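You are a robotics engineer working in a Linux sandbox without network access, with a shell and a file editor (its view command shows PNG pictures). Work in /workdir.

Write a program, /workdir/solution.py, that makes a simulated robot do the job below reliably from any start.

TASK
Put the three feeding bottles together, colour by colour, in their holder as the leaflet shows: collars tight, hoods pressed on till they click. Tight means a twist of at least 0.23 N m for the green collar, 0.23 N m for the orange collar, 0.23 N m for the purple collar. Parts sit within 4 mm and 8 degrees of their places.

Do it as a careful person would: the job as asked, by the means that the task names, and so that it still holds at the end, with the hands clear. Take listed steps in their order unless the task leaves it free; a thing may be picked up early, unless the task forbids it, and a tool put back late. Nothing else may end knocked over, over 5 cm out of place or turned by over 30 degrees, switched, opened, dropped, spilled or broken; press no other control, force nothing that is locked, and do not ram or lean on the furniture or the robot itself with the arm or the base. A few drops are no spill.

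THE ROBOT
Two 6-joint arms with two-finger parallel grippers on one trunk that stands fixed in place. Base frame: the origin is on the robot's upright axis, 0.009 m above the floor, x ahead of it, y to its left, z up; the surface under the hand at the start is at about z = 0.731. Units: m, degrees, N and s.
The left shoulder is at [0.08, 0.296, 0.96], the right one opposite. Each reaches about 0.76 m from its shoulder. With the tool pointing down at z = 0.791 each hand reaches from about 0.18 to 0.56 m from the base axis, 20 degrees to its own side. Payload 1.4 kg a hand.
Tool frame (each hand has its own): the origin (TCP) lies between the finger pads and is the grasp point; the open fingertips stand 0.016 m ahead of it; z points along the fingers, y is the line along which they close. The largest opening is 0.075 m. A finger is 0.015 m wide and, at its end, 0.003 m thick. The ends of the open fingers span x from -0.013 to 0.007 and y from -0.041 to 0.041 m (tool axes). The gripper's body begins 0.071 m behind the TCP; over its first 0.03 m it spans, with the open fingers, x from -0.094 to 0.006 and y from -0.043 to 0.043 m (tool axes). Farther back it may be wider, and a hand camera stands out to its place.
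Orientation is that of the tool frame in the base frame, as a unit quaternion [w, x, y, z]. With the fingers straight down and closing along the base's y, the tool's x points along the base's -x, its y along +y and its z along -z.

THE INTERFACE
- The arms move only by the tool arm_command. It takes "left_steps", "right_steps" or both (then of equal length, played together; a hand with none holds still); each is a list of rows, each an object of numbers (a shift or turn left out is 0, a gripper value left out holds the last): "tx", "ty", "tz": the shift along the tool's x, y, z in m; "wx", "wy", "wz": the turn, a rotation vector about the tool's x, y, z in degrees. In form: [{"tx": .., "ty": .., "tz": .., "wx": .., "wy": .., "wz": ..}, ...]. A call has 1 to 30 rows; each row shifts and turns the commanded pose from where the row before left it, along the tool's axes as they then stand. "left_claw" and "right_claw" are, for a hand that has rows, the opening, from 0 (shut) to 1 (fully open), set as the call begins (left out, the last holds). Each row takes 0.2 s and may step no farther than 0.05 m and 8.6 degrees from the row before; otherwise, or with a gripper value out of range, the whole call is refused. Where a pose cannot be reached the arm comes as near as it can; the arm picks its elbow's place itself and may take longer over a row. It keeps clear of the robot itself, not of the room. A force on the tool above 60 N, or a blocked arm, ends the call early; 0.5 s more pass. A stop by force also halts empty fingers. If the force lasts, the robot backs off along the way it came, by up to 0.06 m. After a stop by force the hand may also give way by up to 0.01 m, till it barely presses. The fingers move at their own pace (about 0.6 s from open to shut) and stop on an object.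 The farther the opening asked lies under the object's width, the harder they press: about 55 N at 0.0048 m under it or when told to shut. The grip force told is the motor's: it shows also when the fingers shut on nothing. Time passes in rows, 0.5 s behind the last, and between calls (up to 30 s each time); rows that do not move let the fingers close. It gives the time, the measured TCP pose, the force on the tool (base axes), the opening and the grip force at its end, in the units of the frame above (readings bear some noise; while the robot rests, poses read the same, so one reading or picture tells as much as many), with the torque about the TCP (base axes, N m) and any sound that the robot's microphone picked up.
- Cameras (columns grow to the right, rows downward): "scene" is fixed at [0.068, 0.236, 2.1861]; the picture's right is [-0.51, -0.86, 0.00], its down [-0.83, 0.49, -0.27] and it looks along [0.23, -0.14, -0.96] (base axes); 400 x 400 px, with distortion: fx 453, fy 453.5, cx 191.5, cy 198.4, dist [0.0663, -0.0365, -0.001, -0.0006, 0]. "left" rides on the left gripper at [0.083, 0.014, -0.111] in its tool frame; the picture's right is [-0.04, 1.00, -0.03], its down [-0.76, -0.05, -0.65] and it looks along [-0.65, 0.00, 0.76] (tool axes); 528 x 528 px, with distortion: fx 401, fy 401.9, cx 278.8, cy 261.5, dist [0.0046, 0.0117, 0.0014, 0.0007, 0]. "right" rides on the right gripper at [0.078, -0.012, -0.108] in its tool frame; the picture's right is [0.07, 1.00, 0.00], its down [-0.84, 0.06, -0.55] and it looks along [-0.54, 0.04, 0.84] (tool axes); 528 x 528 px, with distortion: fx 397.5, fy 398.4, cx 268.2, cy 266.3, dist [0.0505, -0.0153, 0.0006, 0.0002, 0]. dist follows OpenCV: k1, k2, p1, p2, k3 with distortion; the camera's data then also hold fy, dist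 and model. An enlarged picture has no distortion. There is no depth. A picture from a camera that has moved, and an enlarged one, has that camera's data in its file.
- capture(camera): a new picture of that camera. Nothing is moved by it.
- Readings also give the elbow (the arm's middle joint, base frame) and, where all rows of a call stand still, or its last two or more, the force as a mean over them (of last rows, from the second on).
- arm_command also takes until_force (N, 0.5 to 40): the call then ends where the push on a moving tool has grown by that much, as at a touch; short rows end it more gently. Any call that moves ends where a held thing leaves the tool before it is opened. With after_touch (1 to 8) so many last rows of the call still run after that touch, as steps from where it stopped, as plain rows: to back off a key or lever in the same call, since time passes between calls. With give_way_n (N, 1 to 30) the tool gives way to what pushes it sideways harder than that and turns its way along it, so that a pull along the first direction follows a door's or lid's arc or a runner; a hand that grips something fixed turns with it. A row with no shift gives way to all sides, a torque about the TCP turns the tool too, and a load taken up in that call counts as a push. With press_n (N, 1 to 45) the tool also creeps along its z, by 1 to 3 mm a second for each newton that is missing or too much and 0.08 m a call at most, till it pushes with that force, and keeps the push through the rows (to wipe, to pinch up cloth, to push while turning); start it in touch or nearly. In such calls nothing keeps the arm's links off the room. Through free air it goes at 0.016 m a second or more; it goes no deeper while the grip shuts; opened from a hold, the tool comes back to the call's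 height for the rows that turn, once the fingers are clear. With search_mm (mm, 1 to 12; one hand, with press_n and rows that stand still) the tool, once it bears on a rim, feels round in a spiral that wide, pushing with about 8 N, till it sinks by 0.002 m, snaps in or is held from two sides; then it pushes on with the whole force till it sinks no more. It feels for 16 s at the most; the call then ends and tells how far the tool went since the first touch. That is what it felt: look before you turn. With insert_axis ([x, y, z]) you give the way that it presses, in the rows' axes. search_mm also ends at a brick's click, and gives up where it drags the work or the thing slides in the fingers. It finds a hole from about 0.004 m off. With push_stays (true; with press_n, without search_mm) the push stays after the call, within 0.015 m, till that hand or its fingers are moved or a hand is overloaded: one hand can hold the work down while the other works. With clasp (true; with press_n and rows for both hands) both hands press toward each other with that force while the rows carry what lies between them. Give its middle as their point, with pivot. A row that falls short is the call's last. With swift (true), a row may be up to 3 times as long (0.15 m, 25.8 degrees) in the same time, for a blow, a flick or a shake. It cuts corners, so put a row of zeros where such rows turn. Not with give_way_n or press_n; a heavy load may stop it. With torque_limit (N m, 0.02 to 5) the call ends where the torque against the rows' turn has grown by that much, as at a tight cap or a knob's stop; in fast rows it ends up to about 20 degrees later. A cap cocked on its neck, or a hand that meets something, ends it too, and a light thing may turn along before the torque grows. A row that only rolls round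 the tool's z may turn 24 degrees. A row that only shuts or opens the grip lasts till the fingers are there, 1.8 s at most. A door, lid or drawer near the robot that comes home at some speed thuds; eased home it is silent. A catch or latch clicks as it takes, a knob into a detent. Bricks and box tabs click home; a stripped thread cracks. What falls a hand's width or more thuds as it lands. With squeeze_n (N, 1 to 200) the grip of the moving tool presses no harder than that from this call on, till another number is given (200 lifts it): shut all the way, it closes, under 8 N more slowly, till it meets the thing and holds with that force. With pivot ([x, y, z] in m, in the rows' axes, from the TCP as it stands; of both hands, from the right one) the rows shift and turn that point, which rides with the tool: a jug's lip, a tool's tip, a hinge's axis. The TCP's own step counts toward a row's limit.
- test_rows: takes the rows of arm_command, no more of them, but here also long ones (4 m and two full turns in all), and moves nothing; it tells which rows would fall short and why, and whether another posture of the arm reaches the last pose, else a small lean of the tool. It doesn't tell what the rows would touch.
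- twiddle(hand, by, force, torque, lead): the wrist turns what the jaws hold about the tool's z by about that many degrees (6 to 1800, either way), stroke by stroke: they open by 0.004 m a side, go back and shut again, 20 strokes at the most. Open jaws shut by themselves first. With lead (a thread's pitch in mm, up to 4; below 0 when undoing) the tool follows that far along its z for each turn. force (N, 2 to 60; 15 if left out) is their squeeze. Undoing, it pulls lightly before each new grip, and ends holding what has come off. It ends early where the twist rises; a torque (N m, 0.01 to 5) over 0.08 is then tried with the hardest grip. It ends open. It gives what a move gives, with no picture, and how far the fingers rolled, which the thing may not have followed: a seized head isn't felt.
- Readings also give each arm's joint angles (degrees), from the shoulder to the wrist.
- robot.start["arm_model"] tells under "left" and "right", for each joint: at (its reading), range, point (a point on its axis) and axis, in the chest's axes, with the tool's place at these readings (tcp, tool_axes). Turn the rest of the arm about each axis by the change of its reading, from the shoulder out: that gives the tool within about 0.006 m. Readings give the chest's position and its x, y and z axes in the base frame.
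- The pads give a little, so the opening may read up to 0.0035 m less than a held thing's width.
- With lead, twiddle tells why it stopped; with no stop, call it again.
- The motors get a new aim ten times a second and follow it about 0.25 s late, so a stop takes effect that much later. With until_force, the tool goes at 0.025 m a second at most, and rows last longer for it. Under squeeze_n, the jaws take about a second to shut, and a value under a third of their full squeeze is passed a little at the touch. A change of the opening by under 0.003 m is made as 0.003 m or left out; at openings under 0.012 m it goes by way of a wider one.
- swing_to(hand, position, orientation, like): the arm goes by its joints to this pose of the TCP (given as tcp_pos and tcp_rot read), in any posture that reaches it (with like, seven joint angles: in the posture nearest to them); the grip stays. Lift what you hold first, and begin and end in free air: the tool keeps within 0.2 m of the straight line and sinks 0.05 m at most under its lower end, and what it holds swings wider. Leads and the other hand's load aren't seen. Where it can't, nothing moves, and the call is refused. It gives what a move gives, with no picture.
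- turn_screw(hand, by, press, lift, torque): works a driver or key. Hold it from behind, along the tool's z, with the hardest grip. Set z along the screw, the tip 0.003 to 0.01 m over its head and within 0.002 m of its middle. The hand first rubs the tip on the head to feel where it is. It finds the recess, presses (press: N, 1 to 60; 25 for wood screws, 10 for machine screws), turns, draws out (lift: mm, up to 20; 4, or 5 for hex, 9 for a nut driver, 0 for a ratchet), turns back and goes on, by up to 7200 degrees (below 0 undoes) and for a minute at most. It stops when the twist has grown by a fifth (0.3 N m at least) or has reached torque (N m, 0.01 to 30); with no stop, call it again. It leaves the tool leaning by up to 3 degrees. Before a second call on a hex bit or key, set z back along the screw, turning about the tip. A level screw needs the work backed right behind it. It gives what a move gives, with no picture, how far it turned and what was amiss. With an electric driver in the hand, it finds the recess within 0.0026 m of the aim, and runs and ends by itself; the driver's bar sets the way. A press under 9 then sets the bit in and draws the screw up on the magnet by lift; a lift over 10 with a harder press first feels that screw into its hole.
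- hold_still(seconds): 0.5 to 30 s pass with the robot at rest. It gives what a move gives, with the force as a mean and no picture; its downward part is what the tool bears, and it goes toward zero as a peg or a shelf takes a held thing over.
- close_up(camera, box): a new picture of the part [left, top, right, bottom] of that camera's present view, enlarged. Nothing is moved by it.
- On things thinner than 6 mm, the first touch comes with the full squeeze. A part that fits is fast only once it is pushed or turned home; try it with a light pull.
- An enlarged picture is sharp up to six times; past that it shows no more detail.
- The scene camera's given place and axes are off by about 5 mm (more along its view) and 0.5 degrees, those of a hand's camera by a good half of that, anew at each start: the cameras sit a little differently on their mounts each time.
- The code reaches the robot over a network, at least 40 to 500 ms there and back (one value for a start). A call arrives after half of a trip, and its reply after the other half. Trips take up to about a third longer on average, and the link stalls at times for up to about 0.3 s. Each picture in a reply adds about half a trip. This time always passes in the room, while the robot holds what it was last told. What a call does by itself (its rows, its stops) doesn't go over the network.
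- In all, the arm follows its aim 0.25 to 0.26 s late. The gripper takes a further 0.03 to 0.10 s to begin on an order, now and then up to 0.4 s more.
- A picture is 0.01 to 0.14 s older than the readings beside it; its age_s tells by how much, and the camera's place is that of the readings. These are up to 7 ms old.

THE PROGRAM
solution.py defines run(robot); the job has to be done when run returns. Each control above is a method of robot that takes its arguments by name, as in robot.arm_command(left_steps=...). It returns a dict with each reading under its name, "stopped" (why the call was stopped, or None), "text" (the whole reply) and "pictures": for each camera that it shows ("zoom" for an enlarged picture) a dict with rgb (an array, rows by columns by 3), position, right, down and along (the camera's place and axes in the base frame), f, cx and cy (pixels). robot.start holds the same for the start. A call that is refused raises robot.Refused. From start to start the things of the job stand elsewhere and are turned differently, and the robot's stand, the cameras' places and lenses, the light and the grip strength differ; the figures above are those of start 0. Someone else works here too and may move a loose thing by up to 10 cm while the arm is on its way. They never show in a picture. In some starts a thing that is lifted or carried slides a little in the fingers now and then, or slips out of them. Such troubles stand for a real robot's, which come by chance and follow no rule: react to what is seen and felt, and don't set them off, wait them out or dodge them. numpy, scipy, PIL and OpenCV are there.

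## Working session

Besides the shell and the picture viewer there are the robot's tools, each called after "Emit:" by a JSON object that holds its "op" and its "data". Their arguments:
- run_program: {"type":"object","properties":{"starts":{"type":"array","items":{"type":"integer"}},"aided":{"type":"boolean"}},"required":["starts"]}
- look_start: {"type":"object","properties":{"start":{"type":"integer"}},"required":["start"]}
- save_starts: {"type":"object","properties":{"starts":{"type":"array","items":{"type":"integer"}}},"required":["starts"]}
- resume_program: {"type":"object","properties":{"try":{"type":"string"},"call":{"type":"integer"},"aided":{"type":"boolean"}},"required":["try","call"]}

Start 0 reads:
clock: 0.0
left_tcp_pos: [0.3209, 0.2336, 0.9959]
left_tcp_rot: [0.003, 0.003, 1.0, 0.004]
left_force: [1.1, 0.0, -0.1]
left_moment: [0.01, 0.02, 0.02]
left_gripper_width: 0.0749
left_finger_force: 0.1
left_joint angles: [12.6, 8.6, 0.0, 91.7, 79.5, 90.4, 12.2]
left_elbow: [0.1178, 0.2869, 1.2211]
right_tcp_pos: [0.286, -0.4266, 0.9924]
right_tcp_rot: [-0.01, 0.008, 1.0, -0.003]
right_force: [1.0, 0.1, 0.0]
right_moment: [0.03, 0.01, -0.01]
right_gripper_width: 0.0749
right_finger_force: 0.0
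right_joint angles: [-24.8, 6.4, 0.0, 95.2, 79.2, 90.8, -23.9]
right_elbow: [0.105, -0.321, 1.2219]
chest position: [0.0, -0.0001, 0.96]
chest axes: [[1.0, 0.0004, 0.0], [-0.0004, 1.0, 0.0], [0.0, 0.0, 1.0]]
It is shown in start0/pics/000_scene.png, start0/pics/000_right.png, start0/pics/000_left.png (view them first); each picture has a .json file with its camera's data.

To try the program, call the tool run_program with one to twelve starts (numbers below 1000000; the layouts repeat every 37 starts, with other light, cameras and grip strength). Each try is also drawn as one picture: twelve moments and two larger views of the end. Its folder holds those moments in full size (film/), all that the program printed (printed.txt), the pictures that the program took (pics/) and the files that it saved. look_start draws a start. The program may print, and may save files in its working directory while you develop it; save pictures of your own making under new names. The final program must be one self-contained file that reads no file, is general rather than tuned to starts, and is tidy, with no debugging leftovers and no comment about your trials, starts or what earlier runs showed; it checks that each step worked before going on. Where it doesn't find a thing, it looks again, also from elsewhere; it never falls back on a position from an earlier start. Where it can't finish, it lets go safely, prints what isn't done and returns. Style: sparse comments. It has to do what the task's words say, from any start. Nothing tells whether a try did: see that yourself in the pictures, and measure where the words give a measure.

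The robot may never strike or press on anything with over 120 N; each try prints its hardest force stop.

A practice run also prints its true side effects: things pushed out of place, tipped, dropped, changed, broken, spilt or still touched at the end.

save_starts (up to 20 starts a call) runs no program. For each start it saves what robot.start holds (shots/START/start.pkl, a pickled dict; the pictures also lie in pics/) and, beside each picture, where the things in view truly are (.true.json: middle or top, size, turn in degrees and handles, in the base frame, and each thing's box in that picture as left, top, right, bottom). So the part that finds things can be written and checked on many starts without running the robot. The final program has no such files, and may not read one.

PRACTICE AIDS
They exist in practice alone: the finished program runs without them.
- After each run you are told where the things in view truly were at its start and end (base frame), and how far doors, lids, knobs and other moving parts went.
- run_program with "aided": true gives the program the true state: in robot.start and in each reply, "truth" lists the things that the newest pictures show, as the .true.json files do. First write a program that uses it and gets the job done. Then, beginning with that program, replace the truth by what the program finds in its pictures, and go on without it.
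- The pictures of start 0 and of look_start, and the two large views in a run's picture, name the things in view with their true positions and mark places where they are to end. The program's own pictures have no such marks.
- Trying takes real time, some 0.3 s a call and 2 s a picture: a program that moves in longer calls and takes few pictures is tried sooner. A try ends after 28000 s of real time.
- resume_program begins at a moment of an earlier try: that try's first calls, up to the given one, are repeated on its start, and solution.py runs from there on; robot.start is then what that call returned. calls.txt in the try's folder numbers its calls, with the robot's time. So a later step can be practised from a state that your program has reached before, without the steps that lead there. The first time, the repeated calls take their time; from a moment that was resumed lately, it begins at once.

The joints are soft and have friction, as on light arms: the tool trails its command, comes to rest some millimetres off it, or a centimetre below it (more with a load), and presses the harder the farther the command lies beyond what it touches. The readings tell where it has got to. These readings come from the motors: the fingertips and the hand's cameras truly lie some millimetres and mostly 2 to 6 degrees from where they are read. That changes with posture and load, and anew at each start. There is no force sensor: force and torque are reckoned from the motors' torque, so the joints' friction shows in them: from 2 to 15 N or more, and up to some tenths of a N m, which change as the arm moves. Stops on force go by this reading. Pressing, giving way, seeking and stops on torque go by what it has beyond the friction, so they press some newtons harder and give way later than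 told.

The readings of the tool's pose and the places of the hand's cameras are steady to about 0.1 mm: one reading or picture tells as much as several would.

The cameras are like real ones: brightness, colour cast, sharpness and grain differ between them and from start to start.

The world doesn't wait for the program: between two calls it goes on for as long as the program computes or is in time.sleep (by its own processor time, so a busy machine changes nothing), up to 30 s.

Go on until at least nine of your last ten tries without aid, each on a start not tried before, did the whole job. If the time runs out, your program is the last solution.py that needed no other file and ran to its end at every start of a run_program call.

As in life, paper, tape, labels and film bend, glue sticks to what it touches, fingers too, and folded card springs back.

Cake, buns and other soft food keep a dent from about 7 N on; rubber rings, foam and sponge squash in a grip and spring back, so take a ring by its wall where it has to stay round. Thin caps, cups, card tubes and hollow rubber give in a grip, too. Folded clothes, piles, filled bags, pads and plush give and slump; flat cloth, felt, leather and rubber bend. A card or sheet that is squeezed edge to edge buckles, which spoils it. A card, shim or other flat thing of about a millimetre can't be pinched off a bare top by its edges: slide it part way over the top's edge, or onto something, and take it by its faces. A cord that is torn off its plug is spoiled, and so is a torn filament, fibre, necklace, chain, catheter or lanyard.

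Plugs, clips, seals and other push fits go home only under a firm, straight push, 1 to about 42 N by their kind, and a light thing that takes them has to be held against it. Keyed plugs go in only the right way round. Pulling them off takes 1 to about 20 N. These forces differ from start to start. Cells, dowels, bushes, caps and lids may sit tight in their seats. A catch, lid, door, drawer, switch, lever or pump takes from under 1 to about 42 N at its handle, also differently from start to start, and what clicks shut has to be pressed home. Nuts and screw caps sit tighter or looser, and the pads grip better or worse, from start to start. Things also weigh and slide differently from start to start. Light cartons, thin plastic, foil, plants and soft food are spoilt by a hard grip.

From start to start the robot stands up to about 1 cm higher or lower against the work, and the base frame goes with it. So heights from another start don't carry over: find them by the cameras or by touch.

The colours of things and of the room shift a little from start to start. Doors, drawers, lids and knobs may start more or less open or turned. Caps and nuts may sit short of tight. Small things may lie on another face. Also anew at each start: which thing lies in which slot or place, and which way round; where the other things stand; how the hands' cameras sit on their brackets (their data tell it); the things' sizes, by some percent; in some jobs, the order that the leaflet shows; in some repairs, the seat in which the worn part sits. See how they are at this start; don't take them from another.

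```bash
cd /workdir; ls -laR . | head -50; cat start0/pics/*.json; nproc; free -g; python3 -c "import cv2, scipy, numpy; print(cv2.__version__, scipy.__version__, numpy.__version__)"; python3 --version; pip list 2>/dev/null
```

```text
.:
total 16
drwxr-xr-x  4 agent agent 4096 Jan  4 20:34 .
drwxr-xr-x 22 root  root  4096 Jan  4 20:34 ..
drwxr-xr-x  2 agent agent 4096 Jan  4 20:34 pics
drwxr-xr-x  3 agent agent 4096 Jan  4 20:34 start0

./pics:
total 8
drwxr-xr-x 2 agent agent 4096 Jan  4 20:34 .
drwxr-xr-x 4 agent agent 4096 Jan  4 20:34 ..

./start0:
total 12
drwxr-xr-x 3 agent agent 4096 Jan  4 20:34 .
drwxr-xr-x 4 agent agent 4096 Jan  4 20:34 ..
drwxr-xr-x 2 agent agent 4096 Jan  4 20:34 pics

./start0/pics:
total 1032
drwxr-xr-x 2 agent agent   4096 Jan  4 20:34 .
drwxr-xr-x 3 agent agent   4096 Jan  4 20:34 ..
-rw-r--r-- 1 agent agent    275 Jan  1  1970 000_left.json
-rw-r--r-- 1 agent agent 425977 Jan  1  1970 000_left.png
-rw-r--r-- 1 agent agent    277 Jan  1  1970 000_right.json
-rw-r--r-- 1 agent agent 349012 Jan  1  1970 000_right.png
-rw-r--r-- 1 agent agent    276 Jan  1  1970 000_scene.json
-rw-r--r-- 1 agent agent 256254 Jan  1  1970 000_scene.png
{"position": [0.2371, 0.2478, 1.1065], "right": [0.0396, 0.9985, 0.0401], "down": [0.7562, -0.0561, 0.6519], "along": [0.6531, 0.0044, -0.7572], "f": 401.0, "cx": 278.8, "cy": 261.5, "fy": 401.9, "dist": [0.0046, 0.0117, 0.0014, 0.0007, 0], "model": "radial", "age_s": 0.128}{"position": [0.2097, -0.4363, 1.1036], "right": [-0.0579, 0.9983, -0.0026], "down": [0.8473, 0.0506, 0.5288], "along": [0.528, 0.0284, -0.8487], "f": 397.5, "cx": 268.2, "cy": 266.3, "fy": 398.4, "dist": [0.0505, -0.0153, 0.0006, 0.0002, 0], "model": "radial", "age_s": 0.105}{"position": [0.068, 0.236, 2.1861], "right": [-0.5082, -0.8613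, 0.0], "down": [-0.8294, 0.4894, -0.2693], "along": [0.2319, -0.1368, -0.9631], "f": 453.0, "cx": 191.5, "cy": 198.4, "fy": 453.5, "dist": [0.0663, -0.0365, -0.001, -0.0006, 0], "model": "radial", "age_s": 0.107}2
               total        used        free      shared  buff/cache   available
Mem:               3           0           3           0           0           3
Swap:              0           0           0
4.12.0 1.16.1 2.3.5
Python 3.13.15
```

View /workdir/start0/pics/000_scene.png

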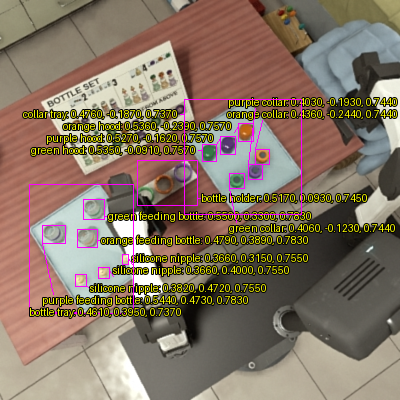

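View /workdir/start0/pics/000_right.png

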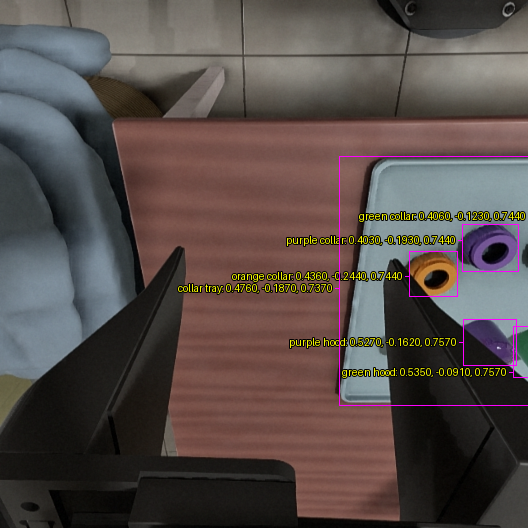

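View /workdir/start0/pics/000_left.png

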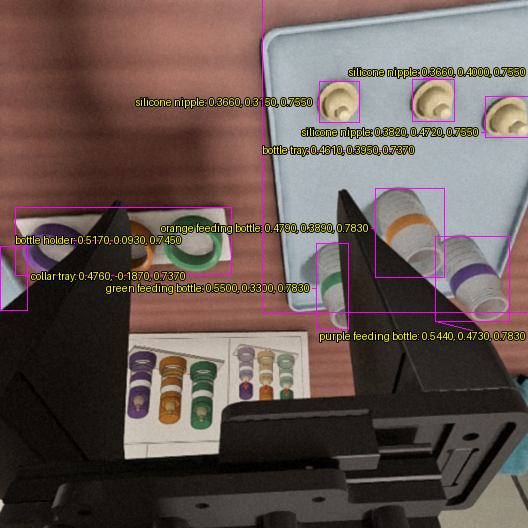

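Emit:
{"op": "save_starts", "data": {"starts": [0,1,2,3,4,5,6,7,8,9,10,11,12,13,14,15,16,17,18,19]}}

```text
shots/0: start.pkl, pics/000_scene.true.json, pics/000_right.true.json, pics/000_left.true.json
shots/1: start.pkl, pics/000_scene.true.json, pics/000_right.true.json, pics/000_left.true.json
shots/2: start.pkl, pics/000_scene.true.json, pics/000_right.true.json, pics/000_left.true.json
shots/3: start.pkl, pics/000_scene.true.json, pics/000_right.true.json, pics/000_left.true.json
shots/4: start.pkl, pics/000_scene.true.json, pics/000_right.true.json, pics/000_left.true.json
shots/5: start.pkl, pics/000_scene.true.json, pics/000_right.true.json, pics/000_left.true.json
shots/6: start.pkl, pics/000_scene.true.json, pics/000_right.true.json, pics/000_left.true.json
shots/7: start.pkl, pics/000_scene.true.json, pics/000_right.true.json, pics/000_left.true.json
shots/8: start.pkl, pics/000_scene.true.json, pics/000_right.true.json, pics/000_left.true.json
shots/9: start.pkl, pics/000_scene.true.json, pics/000_right.true.json, pics/000_left.true.json
shots/10: start.pkl, pics/000_scene.true.json, pics/000_right.true.json, pics/000_left.true.json
shots/11: start.pkl, pics/000_scene.true.json, pics/000_right.true.json, pics/000_left.true.json
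shots/12: start.pkl, pics/000_scene.true.json, pics/000_right.true.json, pics/000_left.true.json
shots/13: start.pkl, pics/000_scene.true.json, pics/000_right.true.json, pics/000_left.true.json
shots/14: start.pkl, pics/000_scene.true.json, pics/000_right.true.json, pics/000_left.true.json
shots/15: start.pkl, pics/000_scene.true.json, pics/000_right.true.json, pics/000_left.true.json
shots/16: start.pkl, pics/000_scene.true.json, pics/000_right.true.json, pics/000_left.true.json
shots/17: start.pkl, pics/000_scene.true.json, pics/000_right.true.json, pics/000_left.true.json
shots/18: start.pkl, pics/000_scene.true.json, pics/000_right.true.json, pics/000_left.true.json
shots/19: start.pkl, pics/000_scene.true.json, pics/000_right.true.json, pics/000_left.true.json
```

Emit:
{"op": "look_start", "data": {"start": 1}}

```text
clock: 0.0
left_tcp_pos: [0.3068, 0.3006, 0.9962]
left_tcp_rot: [0.001, 0.002, 1.0, -0.006]
left_force: [-0.3, 0.7, 0.3]
left_moment: [-0.01, 0.02, 0.01]
left_gripper_width: 0.0752
left_finger_force: 0.1
left_joint angles: [-0.5, 4.0, 0.0, 96.7, 79.2, 89.3, -0.7]
left_elbow: [0.0979, 0.3, 1.223]
right_tcp_pos: [0.2841, -0.273, 0.9998]
right_tcp_rot: [-0.001, -0.003, 1.0, 0.005]
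right_force: [-0.7, 0.3, 0.1]
right_moment: [-0.01, 0.0, 0.03]
right_gripper_width: 0.0752
right_finger_force: 0.2
right_joint angles: [5.4, -0.5, 0.0, 100.6, 79.9, 89.4, 5.1]
right_elbow: [0.0781, -0.2979, 1.224]
chest position: [0.0, -0.0001, 0.96]
chest axes: [[1.0, 0.0, 0.0], [0.0, 1.0, 0.0], [0.0, 0.0, 1.0]]
pictures: runs/002_start1/pics/000_scene.png, runs/002_start1/pics/000_right.png, runs/002_start1/pics/000_left.png
```

```bash
cd /workdir; ls -R shots/0; cat shots/0/pics/000_scene.true.json; echo; python3 -c "
import pickle
d=pickle.load(open('shots/0/start.pkl','rb'))
for k,v in d.items():
    if k=='pictures':
        for c,p in v.items():
            print(c,{a:(b if a!='rgb' else b.shape) for a,b in p.items()})
    else: print(k,':',v)
"
```

```text
shots/0:
pics
start.pkl

shots/0/pics:
000_left.json
000_left.png
000_left.true.json
000_right.json
000_right.png
000_right.true.json
000_scene.json
000_scene.png
000_scene.true.json
{"time_s": 0.0, "things": [{"name": "bottle holder", "centre": [0.517, 0.093, 0.745], "size": [0.223, 0.073, 0.029], "yaw": -88.0, "tilt": 0, "foot_top_z": [0.731, 0.76], "box": [137, 160, 197, 205]}, {"name": "green feeding bottle", "centre": [0.55, 0.33, 0.783], "size": [0.048, 0.048, 0.096], "yaw": -170.0, "tilt": 0, "foot_top_z": [0.735, 0.831], "box": [83, 199, 104, 219]}, {"name": "silicone nipple", "centre": [0.382, 0.472, 0.755], "size": [0.036, 0.036, 0.04], "yaw": 176.0, "tilt": 0, "foot_top_z": [0.735, 0.775], "box": [75, 274, 86, 286]}, {"name": "orange feeding bottle", "centre": [0.479, 0.389, 0.783], "size": [0.048, 0.048, 0.096], "yaw": -61.0, "tilt": 0, "foot_top_z": [0.735, 0.831], "box": [77, 229, 97, 247]}, {"name": "silicone nipple", "centre": [0.366, 0.4, 0.755], "size": [0.036, 0.036, 0.04], "yaw": -50.0, "tilt":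 0, "foot_top_z": [0.735, 0.775], "box": [98, 267, 109, 278]}, {"name": "purple feeding bottle", "centre": [0.544, 0.473, 0.783], "size": [0.048, 0.048, 0.096], "yaw": -148.0, "tilt": 0, "foot_top_z": [0.735, 0.831], "box": [42, 225, 65, 243]}, {"name": "silicone nipple", "centre": [0.366, 0.315, 0.755], "size": [0.036, 0.036, 0.04], "yaw": -128.0, "tilt": 0, "foot_top_z": [0.735, 0.775], "box": [122, 254, 128, 264]}, {"name": "green collar", "centre": [0.406, -0.123, 0.744], "size": [0.047, 0.047, 0.019], "yaw": -13.0, "tilt": 0, "foot_top_z": [0.735, 0.754], "box": [229, 173, 244, 188]}, {"name": "green hood", "centre": [0.535, -0.091, 0.757], "size": [0.048, 0.048, 0.044], "yaw": -111.0, "tilt": 0, "foot_top_z": [0.735, 0.779], "box": [202, 144, 216, 161]}, {"name": "orange collar", "centre": [0.436, -0.244, 0.744], "size": [0.047, 0.047, 0.019], "yaw": 16.0, "tilt": 0, "foot_top_z": [0.735, 0.754], "box": [255, 149, 269, 164]}, {"name": "orange hood", "centre": [0.536, -0.239, 0.757], "size": [0.048, 0.048, 0.044], "yaw": 161.0, "tilt": 0, "foot_top_z": [0.735, 0.779], "box": [238, 123, 253, 141]}, {"name": "purple collar", "centre": [0.403, -0.193, 0.744], "size": [0.047, 0.047, 0.019], "yaw": -82.0, "tilt": 0, "foot_top_z": [0.735, 0.754], "box": [248, 164, 262, 179]}, {"name": "purple hood", "centre": [0.527, -0.162, 0.757], "size": [0.048, 0.048, 0.044], "yaw": -125.0, "tilt": 0, "foot_top_z": [0.735, 0.779], "box": [220, 136, 235, 154]}, {"name": "bottle tray", "centre": [0.461, 0.395, 0.737], "size": [0.268, 0.33, 0.013], "yaw": -85.0, "tilt": 0, "foot_top_z": [0.731, 0.744], "box": [29, 184, 133, 313]}, {"name": "collar tray", "centre": [0.476, -0.187, 0.737], "size": [0.268, 0.33, 0.013], "yaw": -88.0, "tilt": 0, "foot_top_z": [0.731, 0.744], "box": [184, 99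, 301, 214]}]}
stopped : None
text : clock: 0.0
left_tcp_pos: [0.3209, 0.2336, 0.9959]
left_tcp_rot: [0.003, 0.003, 1.0, 0.004]
left_force: [1.1, 0.0, -0.1]
left_moment: [0.01, 0.02, 0.02]
left_gripper_width: 0.0749
left_finger_force: 0.1
left_joint angles: [12.6, 8.6, 0.0, 91.7, 79.5, 90.4, 12.2]
left_elbow: [0.1178, 0.2869, 1.2211]
right_tcp_pos: [0.286, -0.4266, 0.9924]
right_tcp_rot: [-0.01, 0.008, 1.0, -0.003]
right_force: [1.0, 0.1, 0.0]
right_moment: [0.03, 0.01, -0.01]
right_gripper_width: 0.0749
right_finger_force: 0.0
right_joint angles: [-24.8, 6.4, 0.0, 95.2, 79.2, 90.8, -23.9]
right_elbow: [0.105, -0.321, 1.2219]
chest position: [0.0, -0.0001, 0.96]
chest axes: [[1.0, 0.0004, 0.0], [-0.0004, 1.0, 0.0], [0.0, 0.0, 1.0]]
clock : 0.0
left_tcp_pos : [0.3209, 0.2336, 0.9959]
left_tcp_rot : [0.003, 0.003, 1.0, 0.004]
left_force : [1.1, 0.0, -0.1]
left_moment : [0.01, 0.02, 0.02]
left_gripper_width : 0.0749
left_finger_force : 0.1
left_joint angles : [12.6, 8.6, 0.0, 91.7, 79.5, 90.4, 12.2]
left_elbow : [0.1178, 0.2869, 1.2211]
right_tcp_pos : [0.286, -0.4266, 0.9924]
right_tcp_rot : [-0.01, 0.008, 1.0, -0.003]
right_force : [1.0, 0.1, 0.0]
right_moment : [0.03, 0.01, -0.01]
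right_gripper_width : 0.0749
right_finger_force : 0.0
right_joint angles : [-24.8, 6.4, 0.0, 95.2, 79.2, 90.8, -23.9]
right_elbow : [0.105, -0.321, 1.2219]
chest position : [0.0, -0.0001, 0.96]
chest axes : [[1.0, 0.0004, 0.0], [-0.0004, 1.0, 0.0], [0.0, 0.0, 1.0]]
scene {'position': array([0.068 , 0.236 , 2.1861]), 'right': array([-0.5082, -0.8613,  0.    ]), 'down': array([-0.8294,  0.4894, -0.2693]), 'along': array([ 0.2319, -0.1368, -0.9631]), 'f': 453.0, 'cx': 191.5, 'cy': 198.4, 'fy': 453.5, 'dist': array([ 0.0663, -0.0365, -0.001 , -0.0006,  0.    ]), 'model': 'radial', 'age_s': 0.107, 'rgb': (400, 400, 3)}
right {'position': array([ 0.2097, -0.4363,  1.1036]), 'right': array([-0.0579,  0.9983, -0.0026]), 'down': array([0.8473, 0.0506, 0.5288]), 'along': array([ 0.528 ,  0.0284, -0.8487]), 'f': 397.5, 'cx': 268.2, 'cy': 266.3, 'fy': 398.4, 'dist': array([ 0.0505, -0.0153,  0.0006,  0.0002,  0.    ]), 'model': 'radial', 'age_s': 0.105, 'rgb': (528, 528, 3)}
left {'position': array([0.2371, 0.2478, 1.1065]), 'right': array([0.0396, 0.9985, 0.0401]), 'down': array([ 0.7562, -0.0561,  0.6519]), 'along': array([ 0.6531,  0.0044, -0.7572]), 'f': 401.0, 'cx': 278.8, 'cy': 261.5, 'fy': 401.9, 'dist': array([0.0046, 0.0117, 0.0014, 0.0007, 0.    ]), 'model': 'radial', 'age_s': 0.128, 'rgb': (528, 528, 3)}
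arm_model : {'left': {'at': [12.56, 8.6, 0.0, 91.67, 79.51, 90.43, 12.19], 'range': [[-148.0, 173.0], [-88.0, 118.0], [0.0, 0.0], [2.0, 175.0], [-88.0, 88.0], [2.0, 178.0], [-118.0, 118.0]], 'point': [[0.06, 0.3, -0.0409], [0.0795, 0.2956, 0.0], [0.0795, 0.2956, 0.0], [0.1181, 0.287, 0.261], [0.3638, 0.2323, 0.2764], [0.4026, 0.2236, 0.2025], [0.3643, 0.2325, 0.1671]], 'axis': [[0.0, 0.0, -1.0], [0.2175, 0.9761, 0.0], [0.0, 0.0, 0.0], [0.2175, 0.9761, 0.0], [0.2175, 0.9761, 0.0], [0.976, -0.2175, 0.0038], [-0.0054, -0.0065, 1.0]], 'slides': [False, False, False, False, False, False, False], 'tcp': [0.321, 0.2336, 0.0359], 'tool_axes': [[-1.0, 0.0065, -0.0054], [0.0064, 1.0, 0.0066], [0.0054, 0.0065, -1.0]]}, 'right': {'at': [-24.81, 6.43, 0.0, 95.17, 79.21, 90.81, -23.9], 'range': [[-148.0, 173.0], [-88.0, 118.0], [0.0, 0.0], [2.0, 175.0], [-88.0, 88.0], [2.0, 178.0], [-118.0, 118.0]], 'point': [[0.06, -0.3, -0.0409], [0.0782, -0.3084, 0.0], [0.0782, -0.3084, 0.0], [0.105, -0.3208, 0.2623], [0.3338, -0.4266, 0.2718], [0.3687, -0.4427, 0.1973], [0.3322, -0.4264, 0.1625]], 'axis': [[0.0, 0.0, 1.0], [0.4196, 0.9077, 0.0], [0.0, 0.0, 0.0], [0.4196, 0.9077, 0.0], [0.4196, 0.9077, 0.0], [-0.9076, 0.4196, 0.0143], [-0.0189, -0.0068, -0.9998]], 'slides': [False, False, False, False, False, False, False], 'tcp': [0.2857, -0.4266, 0.0324], 'tool_axes': [[-0.9997, 0.0158, 0.0188], [0.0157, 0.9999, -0.0071], [-0.0189, -0.0068, -0.9998]]}}
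```

Emit:
{"op": "save_starts", "data": {"starts": [20,21,22,23,24,25,26,27,28,29,30,31,32,33,34,35,36]}}

```text
shots/20: start.pkl, pics/000_scene.true.json, pics/000_right.true.json, pics/000_left.true.json
shots/21: start.pkl, pics/000_scene.true.json, pics/000_right.true.json, pics/000_left.true.json
shots/22: start.pkl, pics/000_scene.true.json, pics/000_right.true.json, pics/000_left.true.json
shots/23: start.pkl, pics/000_scene.true.json, pics/000_right.true.json, pics/000_left.true.json
shots/24: start.pkl, pics/000_scene.true.json, pics/000_right.true.json, pics/000_left.true.json
shots/25: start.pkl, pics/000_scene.true.json, pics/000_right.true.json, pics/000_left.true.json
shots/26: start.pkl, pics/000_scene.true.json, pics/000_right.true.json, pics/000_left.true.json
shots/27: start.pkl, pics/000_scene.true.json, pics/000_right.true.json, pics/000_left.true.json
shots/28: start.pkl, pics/000_scene.true.json, pics/000_right.true.json, pics/000_left.true.json
shots/29: start.pkl, pics/000_scene.true.json, pics/000_right.true.json, pics/000_left.true.json
shots/30: start.pkl, pics/000_scene.true.json, pics/000_right.true.json, pics/000_left.true.json
shots/31: start.pkl, pics/000_scene.true.json, pics/000_right.true.json, pics/000_left.true.json
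shots/32: start.pkl, pics/000_scene.true.json, pics/000_right.true.json, pics/000_left.true.json
shots/33: start.pkl, pics/000_scene.true.json, pics/000_right.true.json, pics/000_left.true.json
shots/34: start.pkl, pics/000_scene.true.json, pics/000_right.true.json, pics/000_left.true.json
shots/35: start.pkl, pics/000_scene.true.json, pics/000_right.true.json, pics/000_left.true.json
shots/36: start.pkl, pics/000_scene.true.json, pics/000_right.true.json, pics/000_left.true.json
```

```bash
cd /workdir; mkdir -p dev tmp; cat > dev/mont.py <<'E'
import pickle,numpy as np,cv2,json
from PIL import Image
ims=[]
for s in range(37):
    d=pickle.load(open(f'shots/{s}/start.pkl','rb'))
    im=d['pictures']['scene']['rgb'].copy()
    cv2.putText(im,str(s),(5,20),0,0.7,(255,255,0),2)
    ims.append(im)
    p=d['pictures']['scene']
    t=json.load(open(f'shots/{s}/pics/000_scene.true.json'))['things']
    T={x['name']:x for x in t}
    print(s,im.shape,p['position'],round(p['f']),'n',len(t),*[(k[:8],T[k]['centre'],T[k]['yaw']) for k in ['bottle holder','bottle tray','collar tray'] if k in T])
for k in range(0,36,12):
    Image.fromarray(np.vstack([np.hstack(ims[k+4*i:k+4*i+4]) for i in range(3)])).save(f'tmp/m{k}.png')
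E
python3 dev/mont.py
```

```text
0 (400, 400, 3) [0.068  0.236  2.1861] 453 n 15 ('bottle h', [0.517, 0.093, 0.745], -88.0) ('bottle t', [0.461, 0.395, 0.737], -85.0) ('collar t', [0.476, -0.187, 0.737], -88.0)
1 (400, 400, 3) [-0.0188 -0.2506  2.1475] 486 n 15 ('bottle h', [0.496, -0.2, 0.751], -110.0) ('bottle t', [0.547, 0.098, 0.741], -105.0) ('collar t', [0.391, -0.479, 0.741], -124.0)
2 (400, 400, 3) [0.257  0.0318 1.8937] 306 n 15 ('bottle h', [0.544, 0.084, 0.753], -97.0) ('bottle t', [0.531, 0.375, 0.744], -92.0) ('collar t', [0.483, -0.228, 0.744], -97.0)
3 (400, 400, 3) [ 0.2676 -0.1772  1.8503] 438 n 15 ('bottle h', [0.552, -0.021, 0.764], -86.0) ('bottle t', [0.551, 0.286, 0.754], -93.0) ('collar t', [0.503, -0.332, 0.754], -100.0)
4 (400, 400, 3) [0.1618 0.2985 1.8353] 348 n 15 ('bottle h', [0.49, 0.083, 0.749], -85.0) ('bottle t', [0.406, 0.373, 0.74], -83.0) ('collar t', [0.474, -0.208, 0.74], -77.0)
5 (400, 400, 3) [0.1703 0.0785 1.8099] 356 n 16 ('bottle h', [0.407, -0.147, 0.751], -103.0) ('bottle t', [0.445, 0.151, 0.743], -103.0) ('collar t', [0.307, -0.427, 0.743], -101.0)
6 (400, 400, 3) [ 0.2045 -0.265   1.8249] 377 n 15 ('bottle h', [0.549, -0.091, 0.754], -100.0) ('bottle t', [0.519, 0.222, 0.745], -90.0) ('collar t', [0.46, -0.378, 0.745], -100.0)
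7 (400, 400, 3) [0.2809 0.8094 1.1053] 410 n 15 ('bottle h', [0.452, -0.059, 0.763], -98.0) ('bottle t', [0.457, 0.238, 0.756], -98.0) ('collar t', [0.378, -0.358, 0.756], -99.0)
8 (400, 400, 3) [ 0.1829 -0.9949  1.6294] 534 n 14 ('bottle h', [0.486, 0.075, 0.754], -88.0) ('bottle t', [0.396, 0.381, 0.746], -84.0) ('collar t', [0.491, -0.218, 0.746], -82.0)
9 (400, 400, 3) [-0.2073  1.3598  1.7866] 529 n 15 ('bottle h', [0.433, 0.047, 0.756], -87.0) ('bottle t', [0.392, 0.355, 0.749], -86.0) ('collar t', [0.41, -0.242, 0.749], -87.0)
10 (400, 400, 3) [1.4770e-01 1.3000e-03 1.8871e+00] 307 n 15 ('bottle h', [0.441, 0.036, 0.764], -100.0) ('bottle t', [0.414, 0.348, 0.755], -90.0) ('collar t', [0.426, -0.25, 0.755], -86.0)
11 (400, 400, 3) [0.1013 0.2394 1.8413] 329 n 15 ('bottle h', [0.454, 0.209, 0.75], -77.0) ('bottle t', [0.349, 0.497, 0.742], -78.0) ('collar t', [0.478, -0.108, 0.742], -77.0)
12 (400, 400, 3) [0.0047 0.7623 1.2915] 435 n 15 ('bottle h', [0.424, 0.044, 0.758], -78.0) ('bottle t', [0.343, 0.328, 0.748], -81.0) ('collar t', [0.451, -0.28, 0.748], -85.0)
13 (400, 400, 3) [-0.0057  0.3152  2.1587] 515 n 16 ('bottle h', [0.431, 0.141, 0.765], -86.0) ('bottle t', [0.367, 0.425, 0.756], -86.0) ('collar t', [0.412, -0.168, 0.756], -72.0)
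14 (400, 400, 3) [0.1183 0.1268 1.8492] 316 n 16 ('bottle h', [0.443, 0.114, 0.755], -72.0) ('bottle t', [0.348, 0.426, 0.746], -83.0) ('collar t', [0.48, -0.178, 0.746], -78.0)
15 (400, 400, 3) [0.2396 0.0969 1.8516] 301 n 15 ('bottle h', [0.546, 0.063, 0.749], -81.0) ('bottle t', [0.467, 0.349, 0.742], -81.0) ('collar t', [0.554, -0.254, 0.742], -81.0)
16 (400, 400, 3) [0.2091 0.1135 1.8477] 292 n 15 ('bottle h', [0.529, 0.096, 0.745], -95.0) ('bottle t', [0.472, 0.37, 0.737], -88.0) ('collar t', [0.483, -0.242, 0.737], -87.0)
17 (400, 400, 3) [0.2275 0.0757 1.8894] 316 n 14 ('bottle h', [0.542, 0.084, 0.754], -76.0) ('bottle t', [0.436, 0.361, 0.746], -76.0)
18 (400, 400, 3) [ 0.2466 -0.3288  1.8472] 353 n 15 ('bottle h', [0.572, -0.184, 0.753], -111.0) ('bottle t', [0.579, 0.139, 0.744], -100.0) ('collar t', [0.484, -0.481, 0.744], -115.0)
19 (400, 400, 3) [ 0.1411 -0.0028  2.2116] 426 n 14 ('bottle h', [0.594, -0.107, 0.746], -93.0) ('collar t', [0.496, -0.407, 0.737], -83.0)
20 (400, 400, 3) [0.0397 0.2885 2.1866] 466 n 15 ('bottle h', [0.525, 0.218, 0.751], -74.0) ('bottle t', [0.397, 0.513, 0.742], -76.0) ('collar t', [0.55, -0.067, 0.742], -77.0)
21 (400, 400, 3) [ 0.1362 -0.2783  1.8184] 418 n 15 ('bottle h', [0.479, -0.123, 0.752], -103.0) ('bottle t', [0.513, 0.172, 0.745], -103.0) ('collar t', [0.387, -0.401, 0.745], -105.0)
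22 (400, 400, 3) [0.2297 0.175  1.8172] 387 n 15 ('bottle h', [0.469, -0.152, 0.746], -101.0) ('bottle t', [0.488, 0.144, 0.738], -101.0) ('collar t', [0.385, -0.438, 0.738], -103.0)
23 (400, 400, 3) [-1.1252 -1.245   2.0333] 551 n 16 ('bottle h', [0.41, -0.075, 0.763], -131.0) ('bottle t', [0.443, 0.211, 0.755], -102.0) ('collar t', [0.307, -0.39, 0.755], -104.0)
24 (400, 400, 3) [-0.0294 -0.3144  2.1165] 529 n 15 ('bottle h', [0.479, -0.076, 0.755], -82.0) ('bottle t', [0.489, 0.248, 0.747], -103.0) ('collar t', [0.373, -0.354, 0.747], -97.0)
25 (400, 400, 3) [ 0.2358 -0.0662  1.9126] 311 n 15 ('bottle h', [0.566, -0.116, 0.762], -93.0) ('bottle t', [0.561, 0.191, 0.754], -95.0) ('collar t', [0.505, -0.424, 0.754], -95.0)
26 (400, 400, 3) [-0.2922  0.6731  2.325 ] 556 n 15 ('bottle h', [0.437, -0.045, 0.764], -101.0) ('bottle t', [0.413, 0.247, 0.754], -93.0) ('collar t', [0.383, -0.363, 0.754], -79.0)
27 (400, 400, 3) [-0.4489  0.7661  2.2047] 551 n 15 ('bottle h', [0.452, 0.095, 0.752], -90.0) ('bottle t', [0.416, 0.39, 0.744], -90.0) ('collar t', [0.42, -0.209, 0.744], -88.0)
28 (400, 400, 3) [0.1207 0.2069 1.8444] 347 n 15 ('bottle h', [0.392, 0.164, 0.753], -71.0) ('bottle t', [0.299, 0.457, 0.744], -76.0) ('collar t', [0.427, -0.146, 0.744], -73.0)
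29 (400, 400, 3) [ 0.2179 -0.2147  1.8375] 350 n 15 ('bottle h', [0.458, -0.007, 0.762], -83.0) ('bottle t', [0.376, 0.286, 0.753], -82.0) ('collar t', [0.464, -0.313, 0.753], -82.0)
30 (400, 400, 3) [-0.2569  0.7883  2.1789] 540 n 16 ('bottle h', [0.441, -0.132, 0.749], -89.0) ('bottle t', [0.414, 0.177, 0.741], -94.0) ('collar t', [0.384, -0.444, 0.741], -105.0)
31 (400, 400, 3) [ 0.0461 -0.2967  2.1662] 490 n 14 ('bottle h', [0.55, -0.095, 0.753], -104.0) ('collar t', [0.424, -0.347, 0.745], -105.0)
32 (400, 400, 3) [0.1545 0.281  1.8027] 380 n 16 ('bottle h', [0.483, 0.161, 0.755], -72.0) ('bottle t', [0.361, 0.428, 0.747], -76.0) ('collar t', [0.514, -0.165, 0.747], -77.0)
33 (400, 400, 3) [0.0244 0.2758 2.1515] 470 n 15 ('bottle h', [0.515, 0.023, 0.757], -82.0) ('bottle t', [0.424, 0.329, 0.748], -77.0) ('collar t', [0.507, -0.314, 0.748], -78.0)
34 (400, 400, 3) [-0.3173  1.7288  2.1178] 545 n 15 ('bottle h', [0.487, 0.044, 0.758], -76.0) ('bottle t', [0.468, 0.33, 0.75], -97.0) ('collar t', [0.407, -0.268, 0.75], -96.0)
35 (400, 400, 3) [ 0.1175 -0.319   2.1375] 545 n 15 ('bottle h', [0.556, 0.003, 0.746], -100.0) ('bottle t', [0.573, 0.3, 0.737], -100.0) ('collar t', [0.464, -0.292, 0.737], -105.0)
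36 (400, 400, 3) [ 0.1085 -0.189   1.8288] 389 n 16 ('bottle h', [0.423, 0.018, 0.757], -92.0) ('bottle t', [0.337, 0.321, 0.748], -77.0) ('collar t', [0.461, -0.285, 0.748], -79.0)
```

View /workdir/tmp/m0.png

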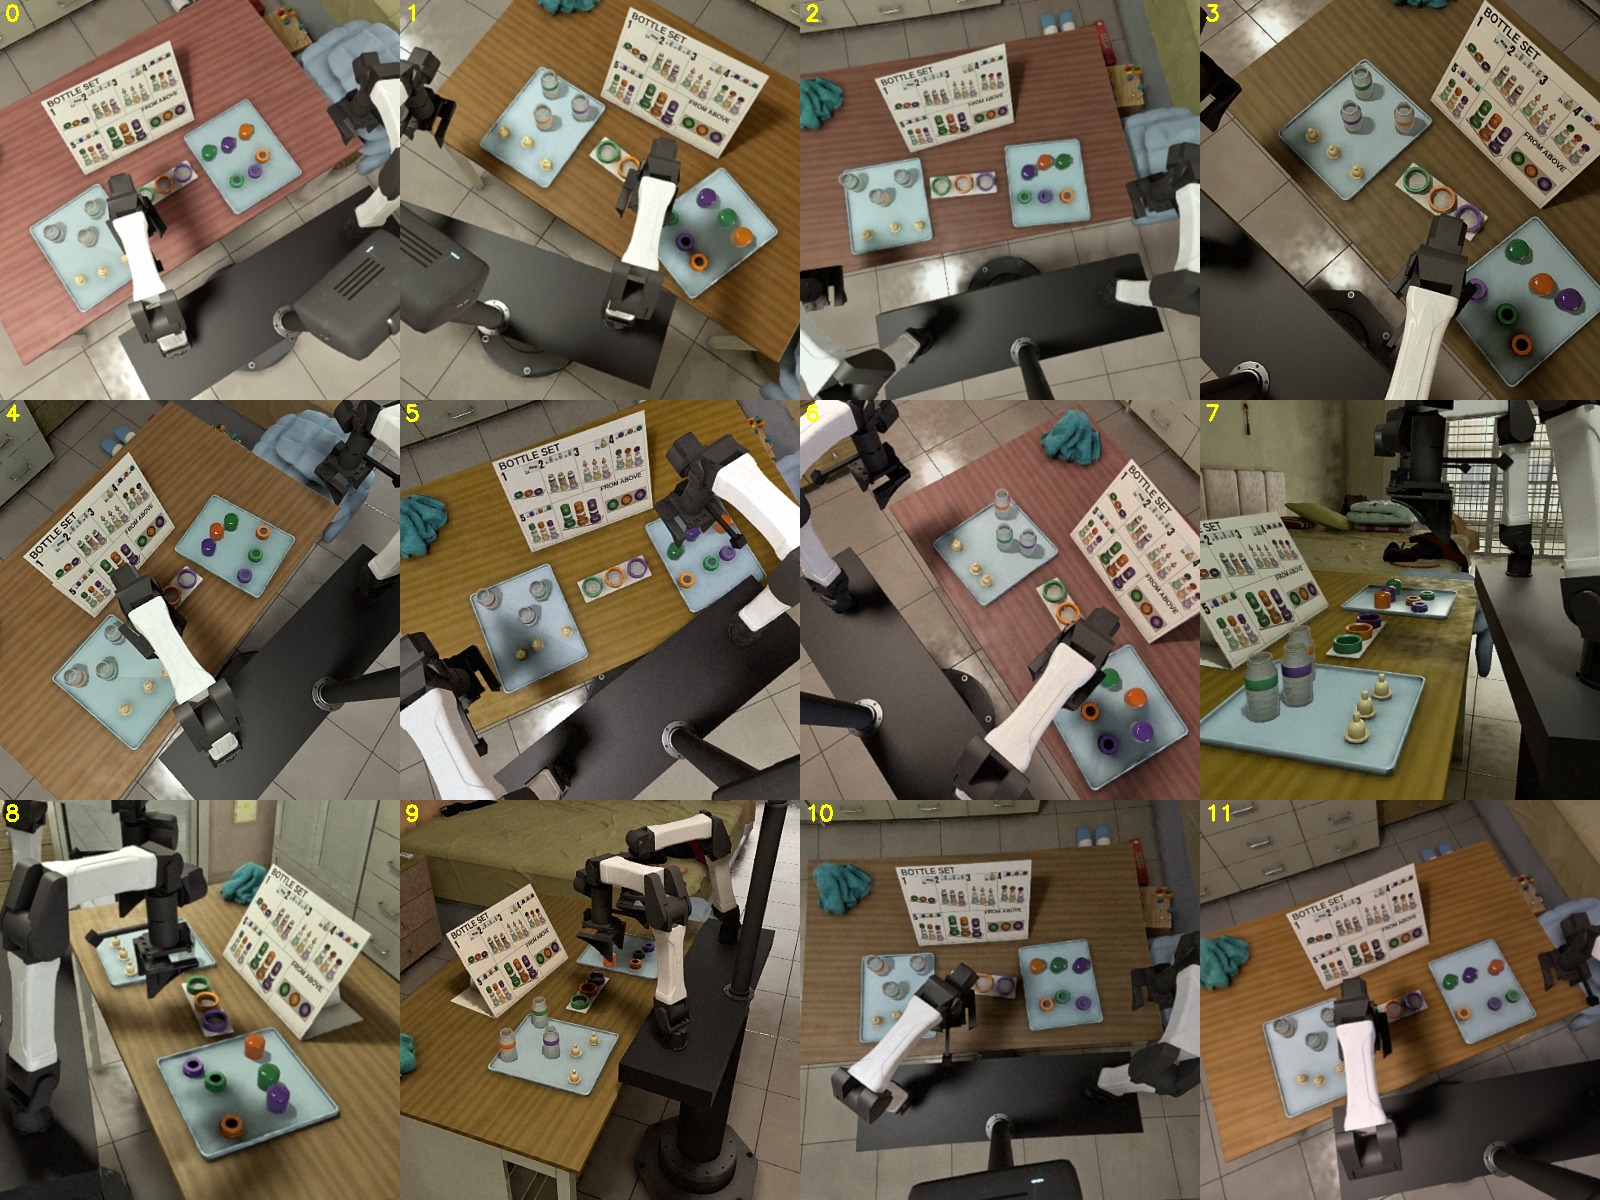

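View /workdir/tmp/m12.png

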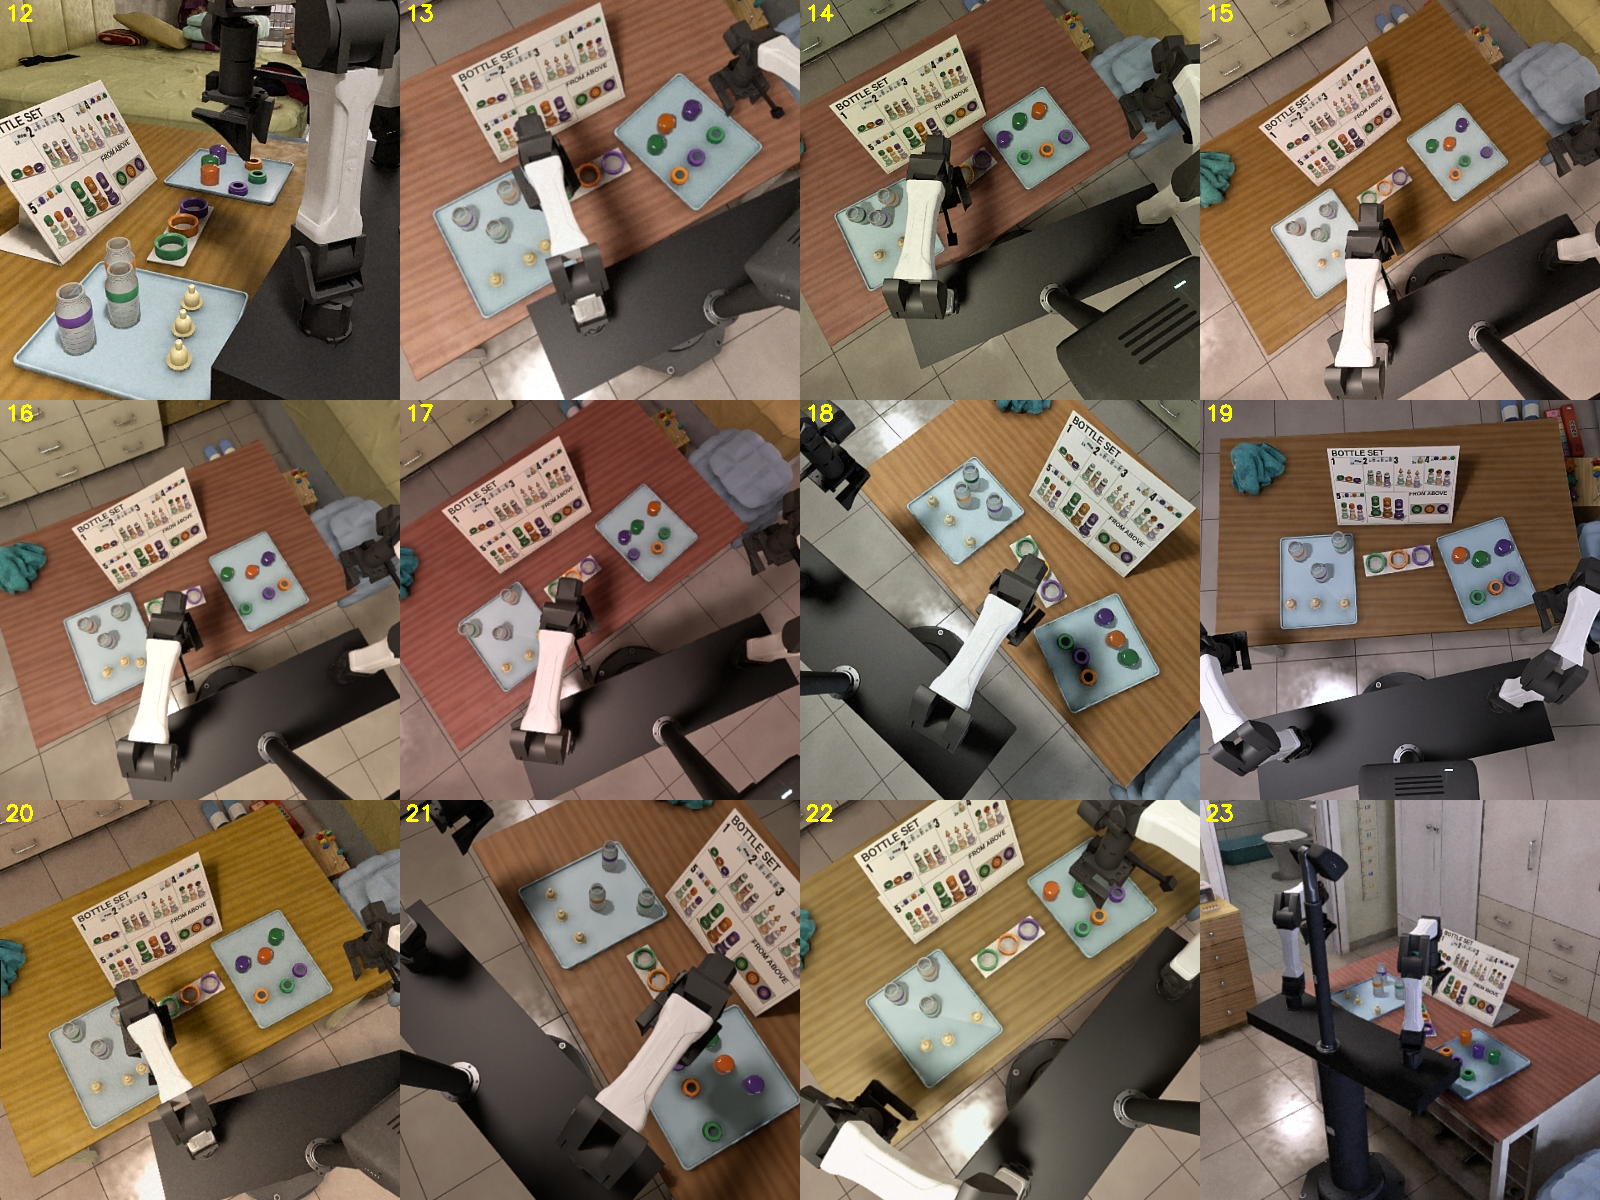

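```bash
cd /workdir; cat > solution.py <<'E'
import numpy as np
def run(robot):
    print(robot.start.get('truth'))
    r=robot.close_up(camera='scene',box=[90,5,260,175])
    print(r['text'])
    print({k:(v if k!='rgb' else v.shape) for k,v in r['pictures']['zoom'].items()})
    r=robot.close_up(camera='scene',box=[95,30,185,120])
    r=robot.close_up(camera='scene',box=[165,10,255,100])
    r=robot.close_up(camera='scene',box=[115,75,205,165])
    r=robot.close_up(camera='scene',box=[170,135,260,225])
    r=robot.capture(camera='left')
    print(r['text']); print(r.keys())
    r=robot.arm_command(left_steps=[{'tz':0.01}])
    print(r['text']); print(r.keys(), r['pictures'].keys())
    print(dir(robot))
E
```

```text
(no output)
```

Emit:
{"op": "run_program", "data": {"starts": [5], "aided": true}}

```text
start 5: the program ran to its end; ended at 3 s after 7 calls; force stops 0; side effects: none; picture: runs/004_start5/film.png
truly, at the start (base frame, m): bottle holder middle [0.407, -0.147, 0.751], turned -103.0 degrees; green feeding bottle middle [0.502, 0.065, 0.789], turned -175.0 degrees; silicone nipple middle [0.385, 0.215, 0.761], turned 131.0 degrees; orange feeding bottle middle [0.571, 0.199, 0.789], turned 170.0 degrees; silicone nipple middle [0.382, 0.161, 0.761], turned -77.0 degrees; purple feeding bottle middle [0.458, 0.135, 0.789], turned 7.0 degrees; silicone nipple middle [0.361, 0.07, 0.761], turned 161.0 degrees; green collar middle [0.264, -0.418, 0.75], turned -32.0 degrees; green hood middle [0.36, -0.35, 0.763], turned -111.0 degrees; orange collar middle [0.267, -0.321, 0.75], turned -39.0 degrees; orange hood middle [0.339, -0.527, 0.763], turned -10.0 degrees; purple collar middle [0.258, -0.479, 0.75], turned -162.0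 degrees; purple hood middle [0.378, -0.432, 0.763], turned 24.0 degrees; collar tray middle [0.307, -0.427, 0.743], turned -101.0 degrees; bottle tray middle [0.445, 0.151, 0.743], turned -103.0 degrees; bottle set leaflet middle [0.671, -0.217, 0.869], turned -105.0 degrees
truly, at the end (base frame, m): bottle holder middle [0.407, -0.147, 0.751], turned -103.0 degrees; green feeding bottle middle [0.502, 0.065, 0.789], turned -175.0 degrees; silicone nipple middle [0.385, 0.215, 0.761], turned 131.0 degrees; orange feeding bottle middle [0.571, 0.199, 0.789], turned 170.0 degrees; silicone nipple middle [0.382, 0.161, 0.761], turned -77.0 degrees; purple feeding bottle middle [0.458, 0.135, 0.789], turned 7.0 degrees; silicone nipple middle [0.361, 0.07, 0.761], turned 161.0 degrees; green collar middle [0.264, -0.418, 0.75], turned -32.0 degrees; green hood middle [0.36, -0.35, 0.763], turned -111.0 degrees; orange collar middle [0.267, -0.321, 0.75], turned -39.0 degrees; orange hood middle [0.339, -0.527, 0.763], turned -10.0 degrees; purple collar middle [0.258, -0.479, 0.75], turned -162.0 degrees; purple hood middle [0.378, -0.432, 0.763], turned 24.0 degrees; collar tray middle [0.307, -0.427, 0.743], turned -101.0 degrees; bottle tray middle [0.445, 0.151, 0.743], turned -103.0 degrees; bottle set leaflet middle [0.671, -0.217, 0.869], turned -105.0 degrees
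]}, {'name': 'collar tray', 'centre': [0.307, -0.427, 0.743], 'size': [0.263, 0.321, 0.012], 'yaw': -101.0, 'tilt': 0, 'foot_top_z': [0.737, 0.749]}, {'name': 'bottle tray', 'centre': [0.445, 0.151, 0.743], 'size': [0.263, 0.321, 0.012], 'yaw': -103.0, 'tilt': 0, 'foot_top_z': [0.737, 0.749]}, {'name': 'bottle set leaflet', 'centre': [0.671, -0.217, 0.869], 'size': [0.42, 0.193, 0.265], 'yaw': -105.0, 'tilt': 0, 'foot_top_z': [0.737, 1.002]}]
2.37 times; it has an f, cx and cy of its own
{'position': array([0.1703, 0.0785, 1.8099]), 'right': array([-0.6051, -0.7962,  0.    ]), 'down': array([-0.7737,  0.588 , -0.2358]), 'along': array([ 0.1877, -0.1427, -0.9718]), 'f': 844.0, 'cx': 260.9, 'cy': 448.0, 'age_s': 0.098, 'rgb': (400, 400, 3)}
taken
dict_keys(['stopped', 'text', 'taken', 'truth', 'pictures'])
clock: 2.9
left_tcp_pos: [0.3046, 0.3047, 0.9935]
left_tcp_rot: [-0.003, 0.001, 1.0, 0.006]
left_force: [0.5, 0.0, 0.6]
left_moment: [0.01, 0.07, 0.0]
left_gripper_width: 0.075
left_finger_force: 0.0
left_joint angles: [-0.5, 3.9, 0.0, 97.6, 78.8, 90.7, -0.7]
left_elbow: [0.0981, 0.3, 1.2231]
right_tcp_pos: [0.3214, -0.3094, 1.0024]
right_tcp_rot: [0.0, -0.012, 1.0, 0.005]
right_force: [0.2, 0.6, -0.6]
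right_moment: [0.0, -0.02, 0.02]
right_gripper_width: 0.075
right_finger_force: 0.2
right_joint angles: [-1.9, 7.5, 0.0, 91.5, 81.0, 89.4, -3.3]
right_elbow: [0.114, -0.302, 1.222]
left joints allow a turn about the tool's z of: [120.0, -120.0]
chest position: [-0.0001, -0.0001, 0.96]
chest axes: [[1.0, 0.0, 0.0], [0.0, 1.0, 0.0], [0.0, 0.0, 1.0]]
dict_keys(['stopped', 'text', 'clock', 'left_tcp_pos', 'left_tcp_rot', 'left_force', 'left_moment', 'left_gripper_width', 'left_finger_force', 'left_joint angles', 'left_elbow', 'right_tcp_pos', 'right_tcp_rot', 'right_force', 'right_moment', 'right_gripper_width', 'right_finger_force', 'right_joint angles', 'right_elbow', "left joints allow a turn about the tool's z of", 'chest position', 'chest axes', 'truth', 'pictures']) dict_keys([])
['Refused', '__class__', '__copy__', '__deepcopy__', '__delattr__', '__dict__', '__dir__', '__doc__', '__eq__', '__firstlineno__', '__format__', '__ge__', '__getattr__', '__getattribute__', '__getstate__', '__gt__', '__hash__', '__init__', '__init_subclass__', '__le__', '__lt__', '__module__', '__ne__', '__new__', '__reduce__', '__reduce_ex__', '__repr__', '__setattr__', '__sizeof__', '__static_attributes__', '__str__', '__subclasshook__', '__weakref__', '_answer', '_n', 'start']
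```

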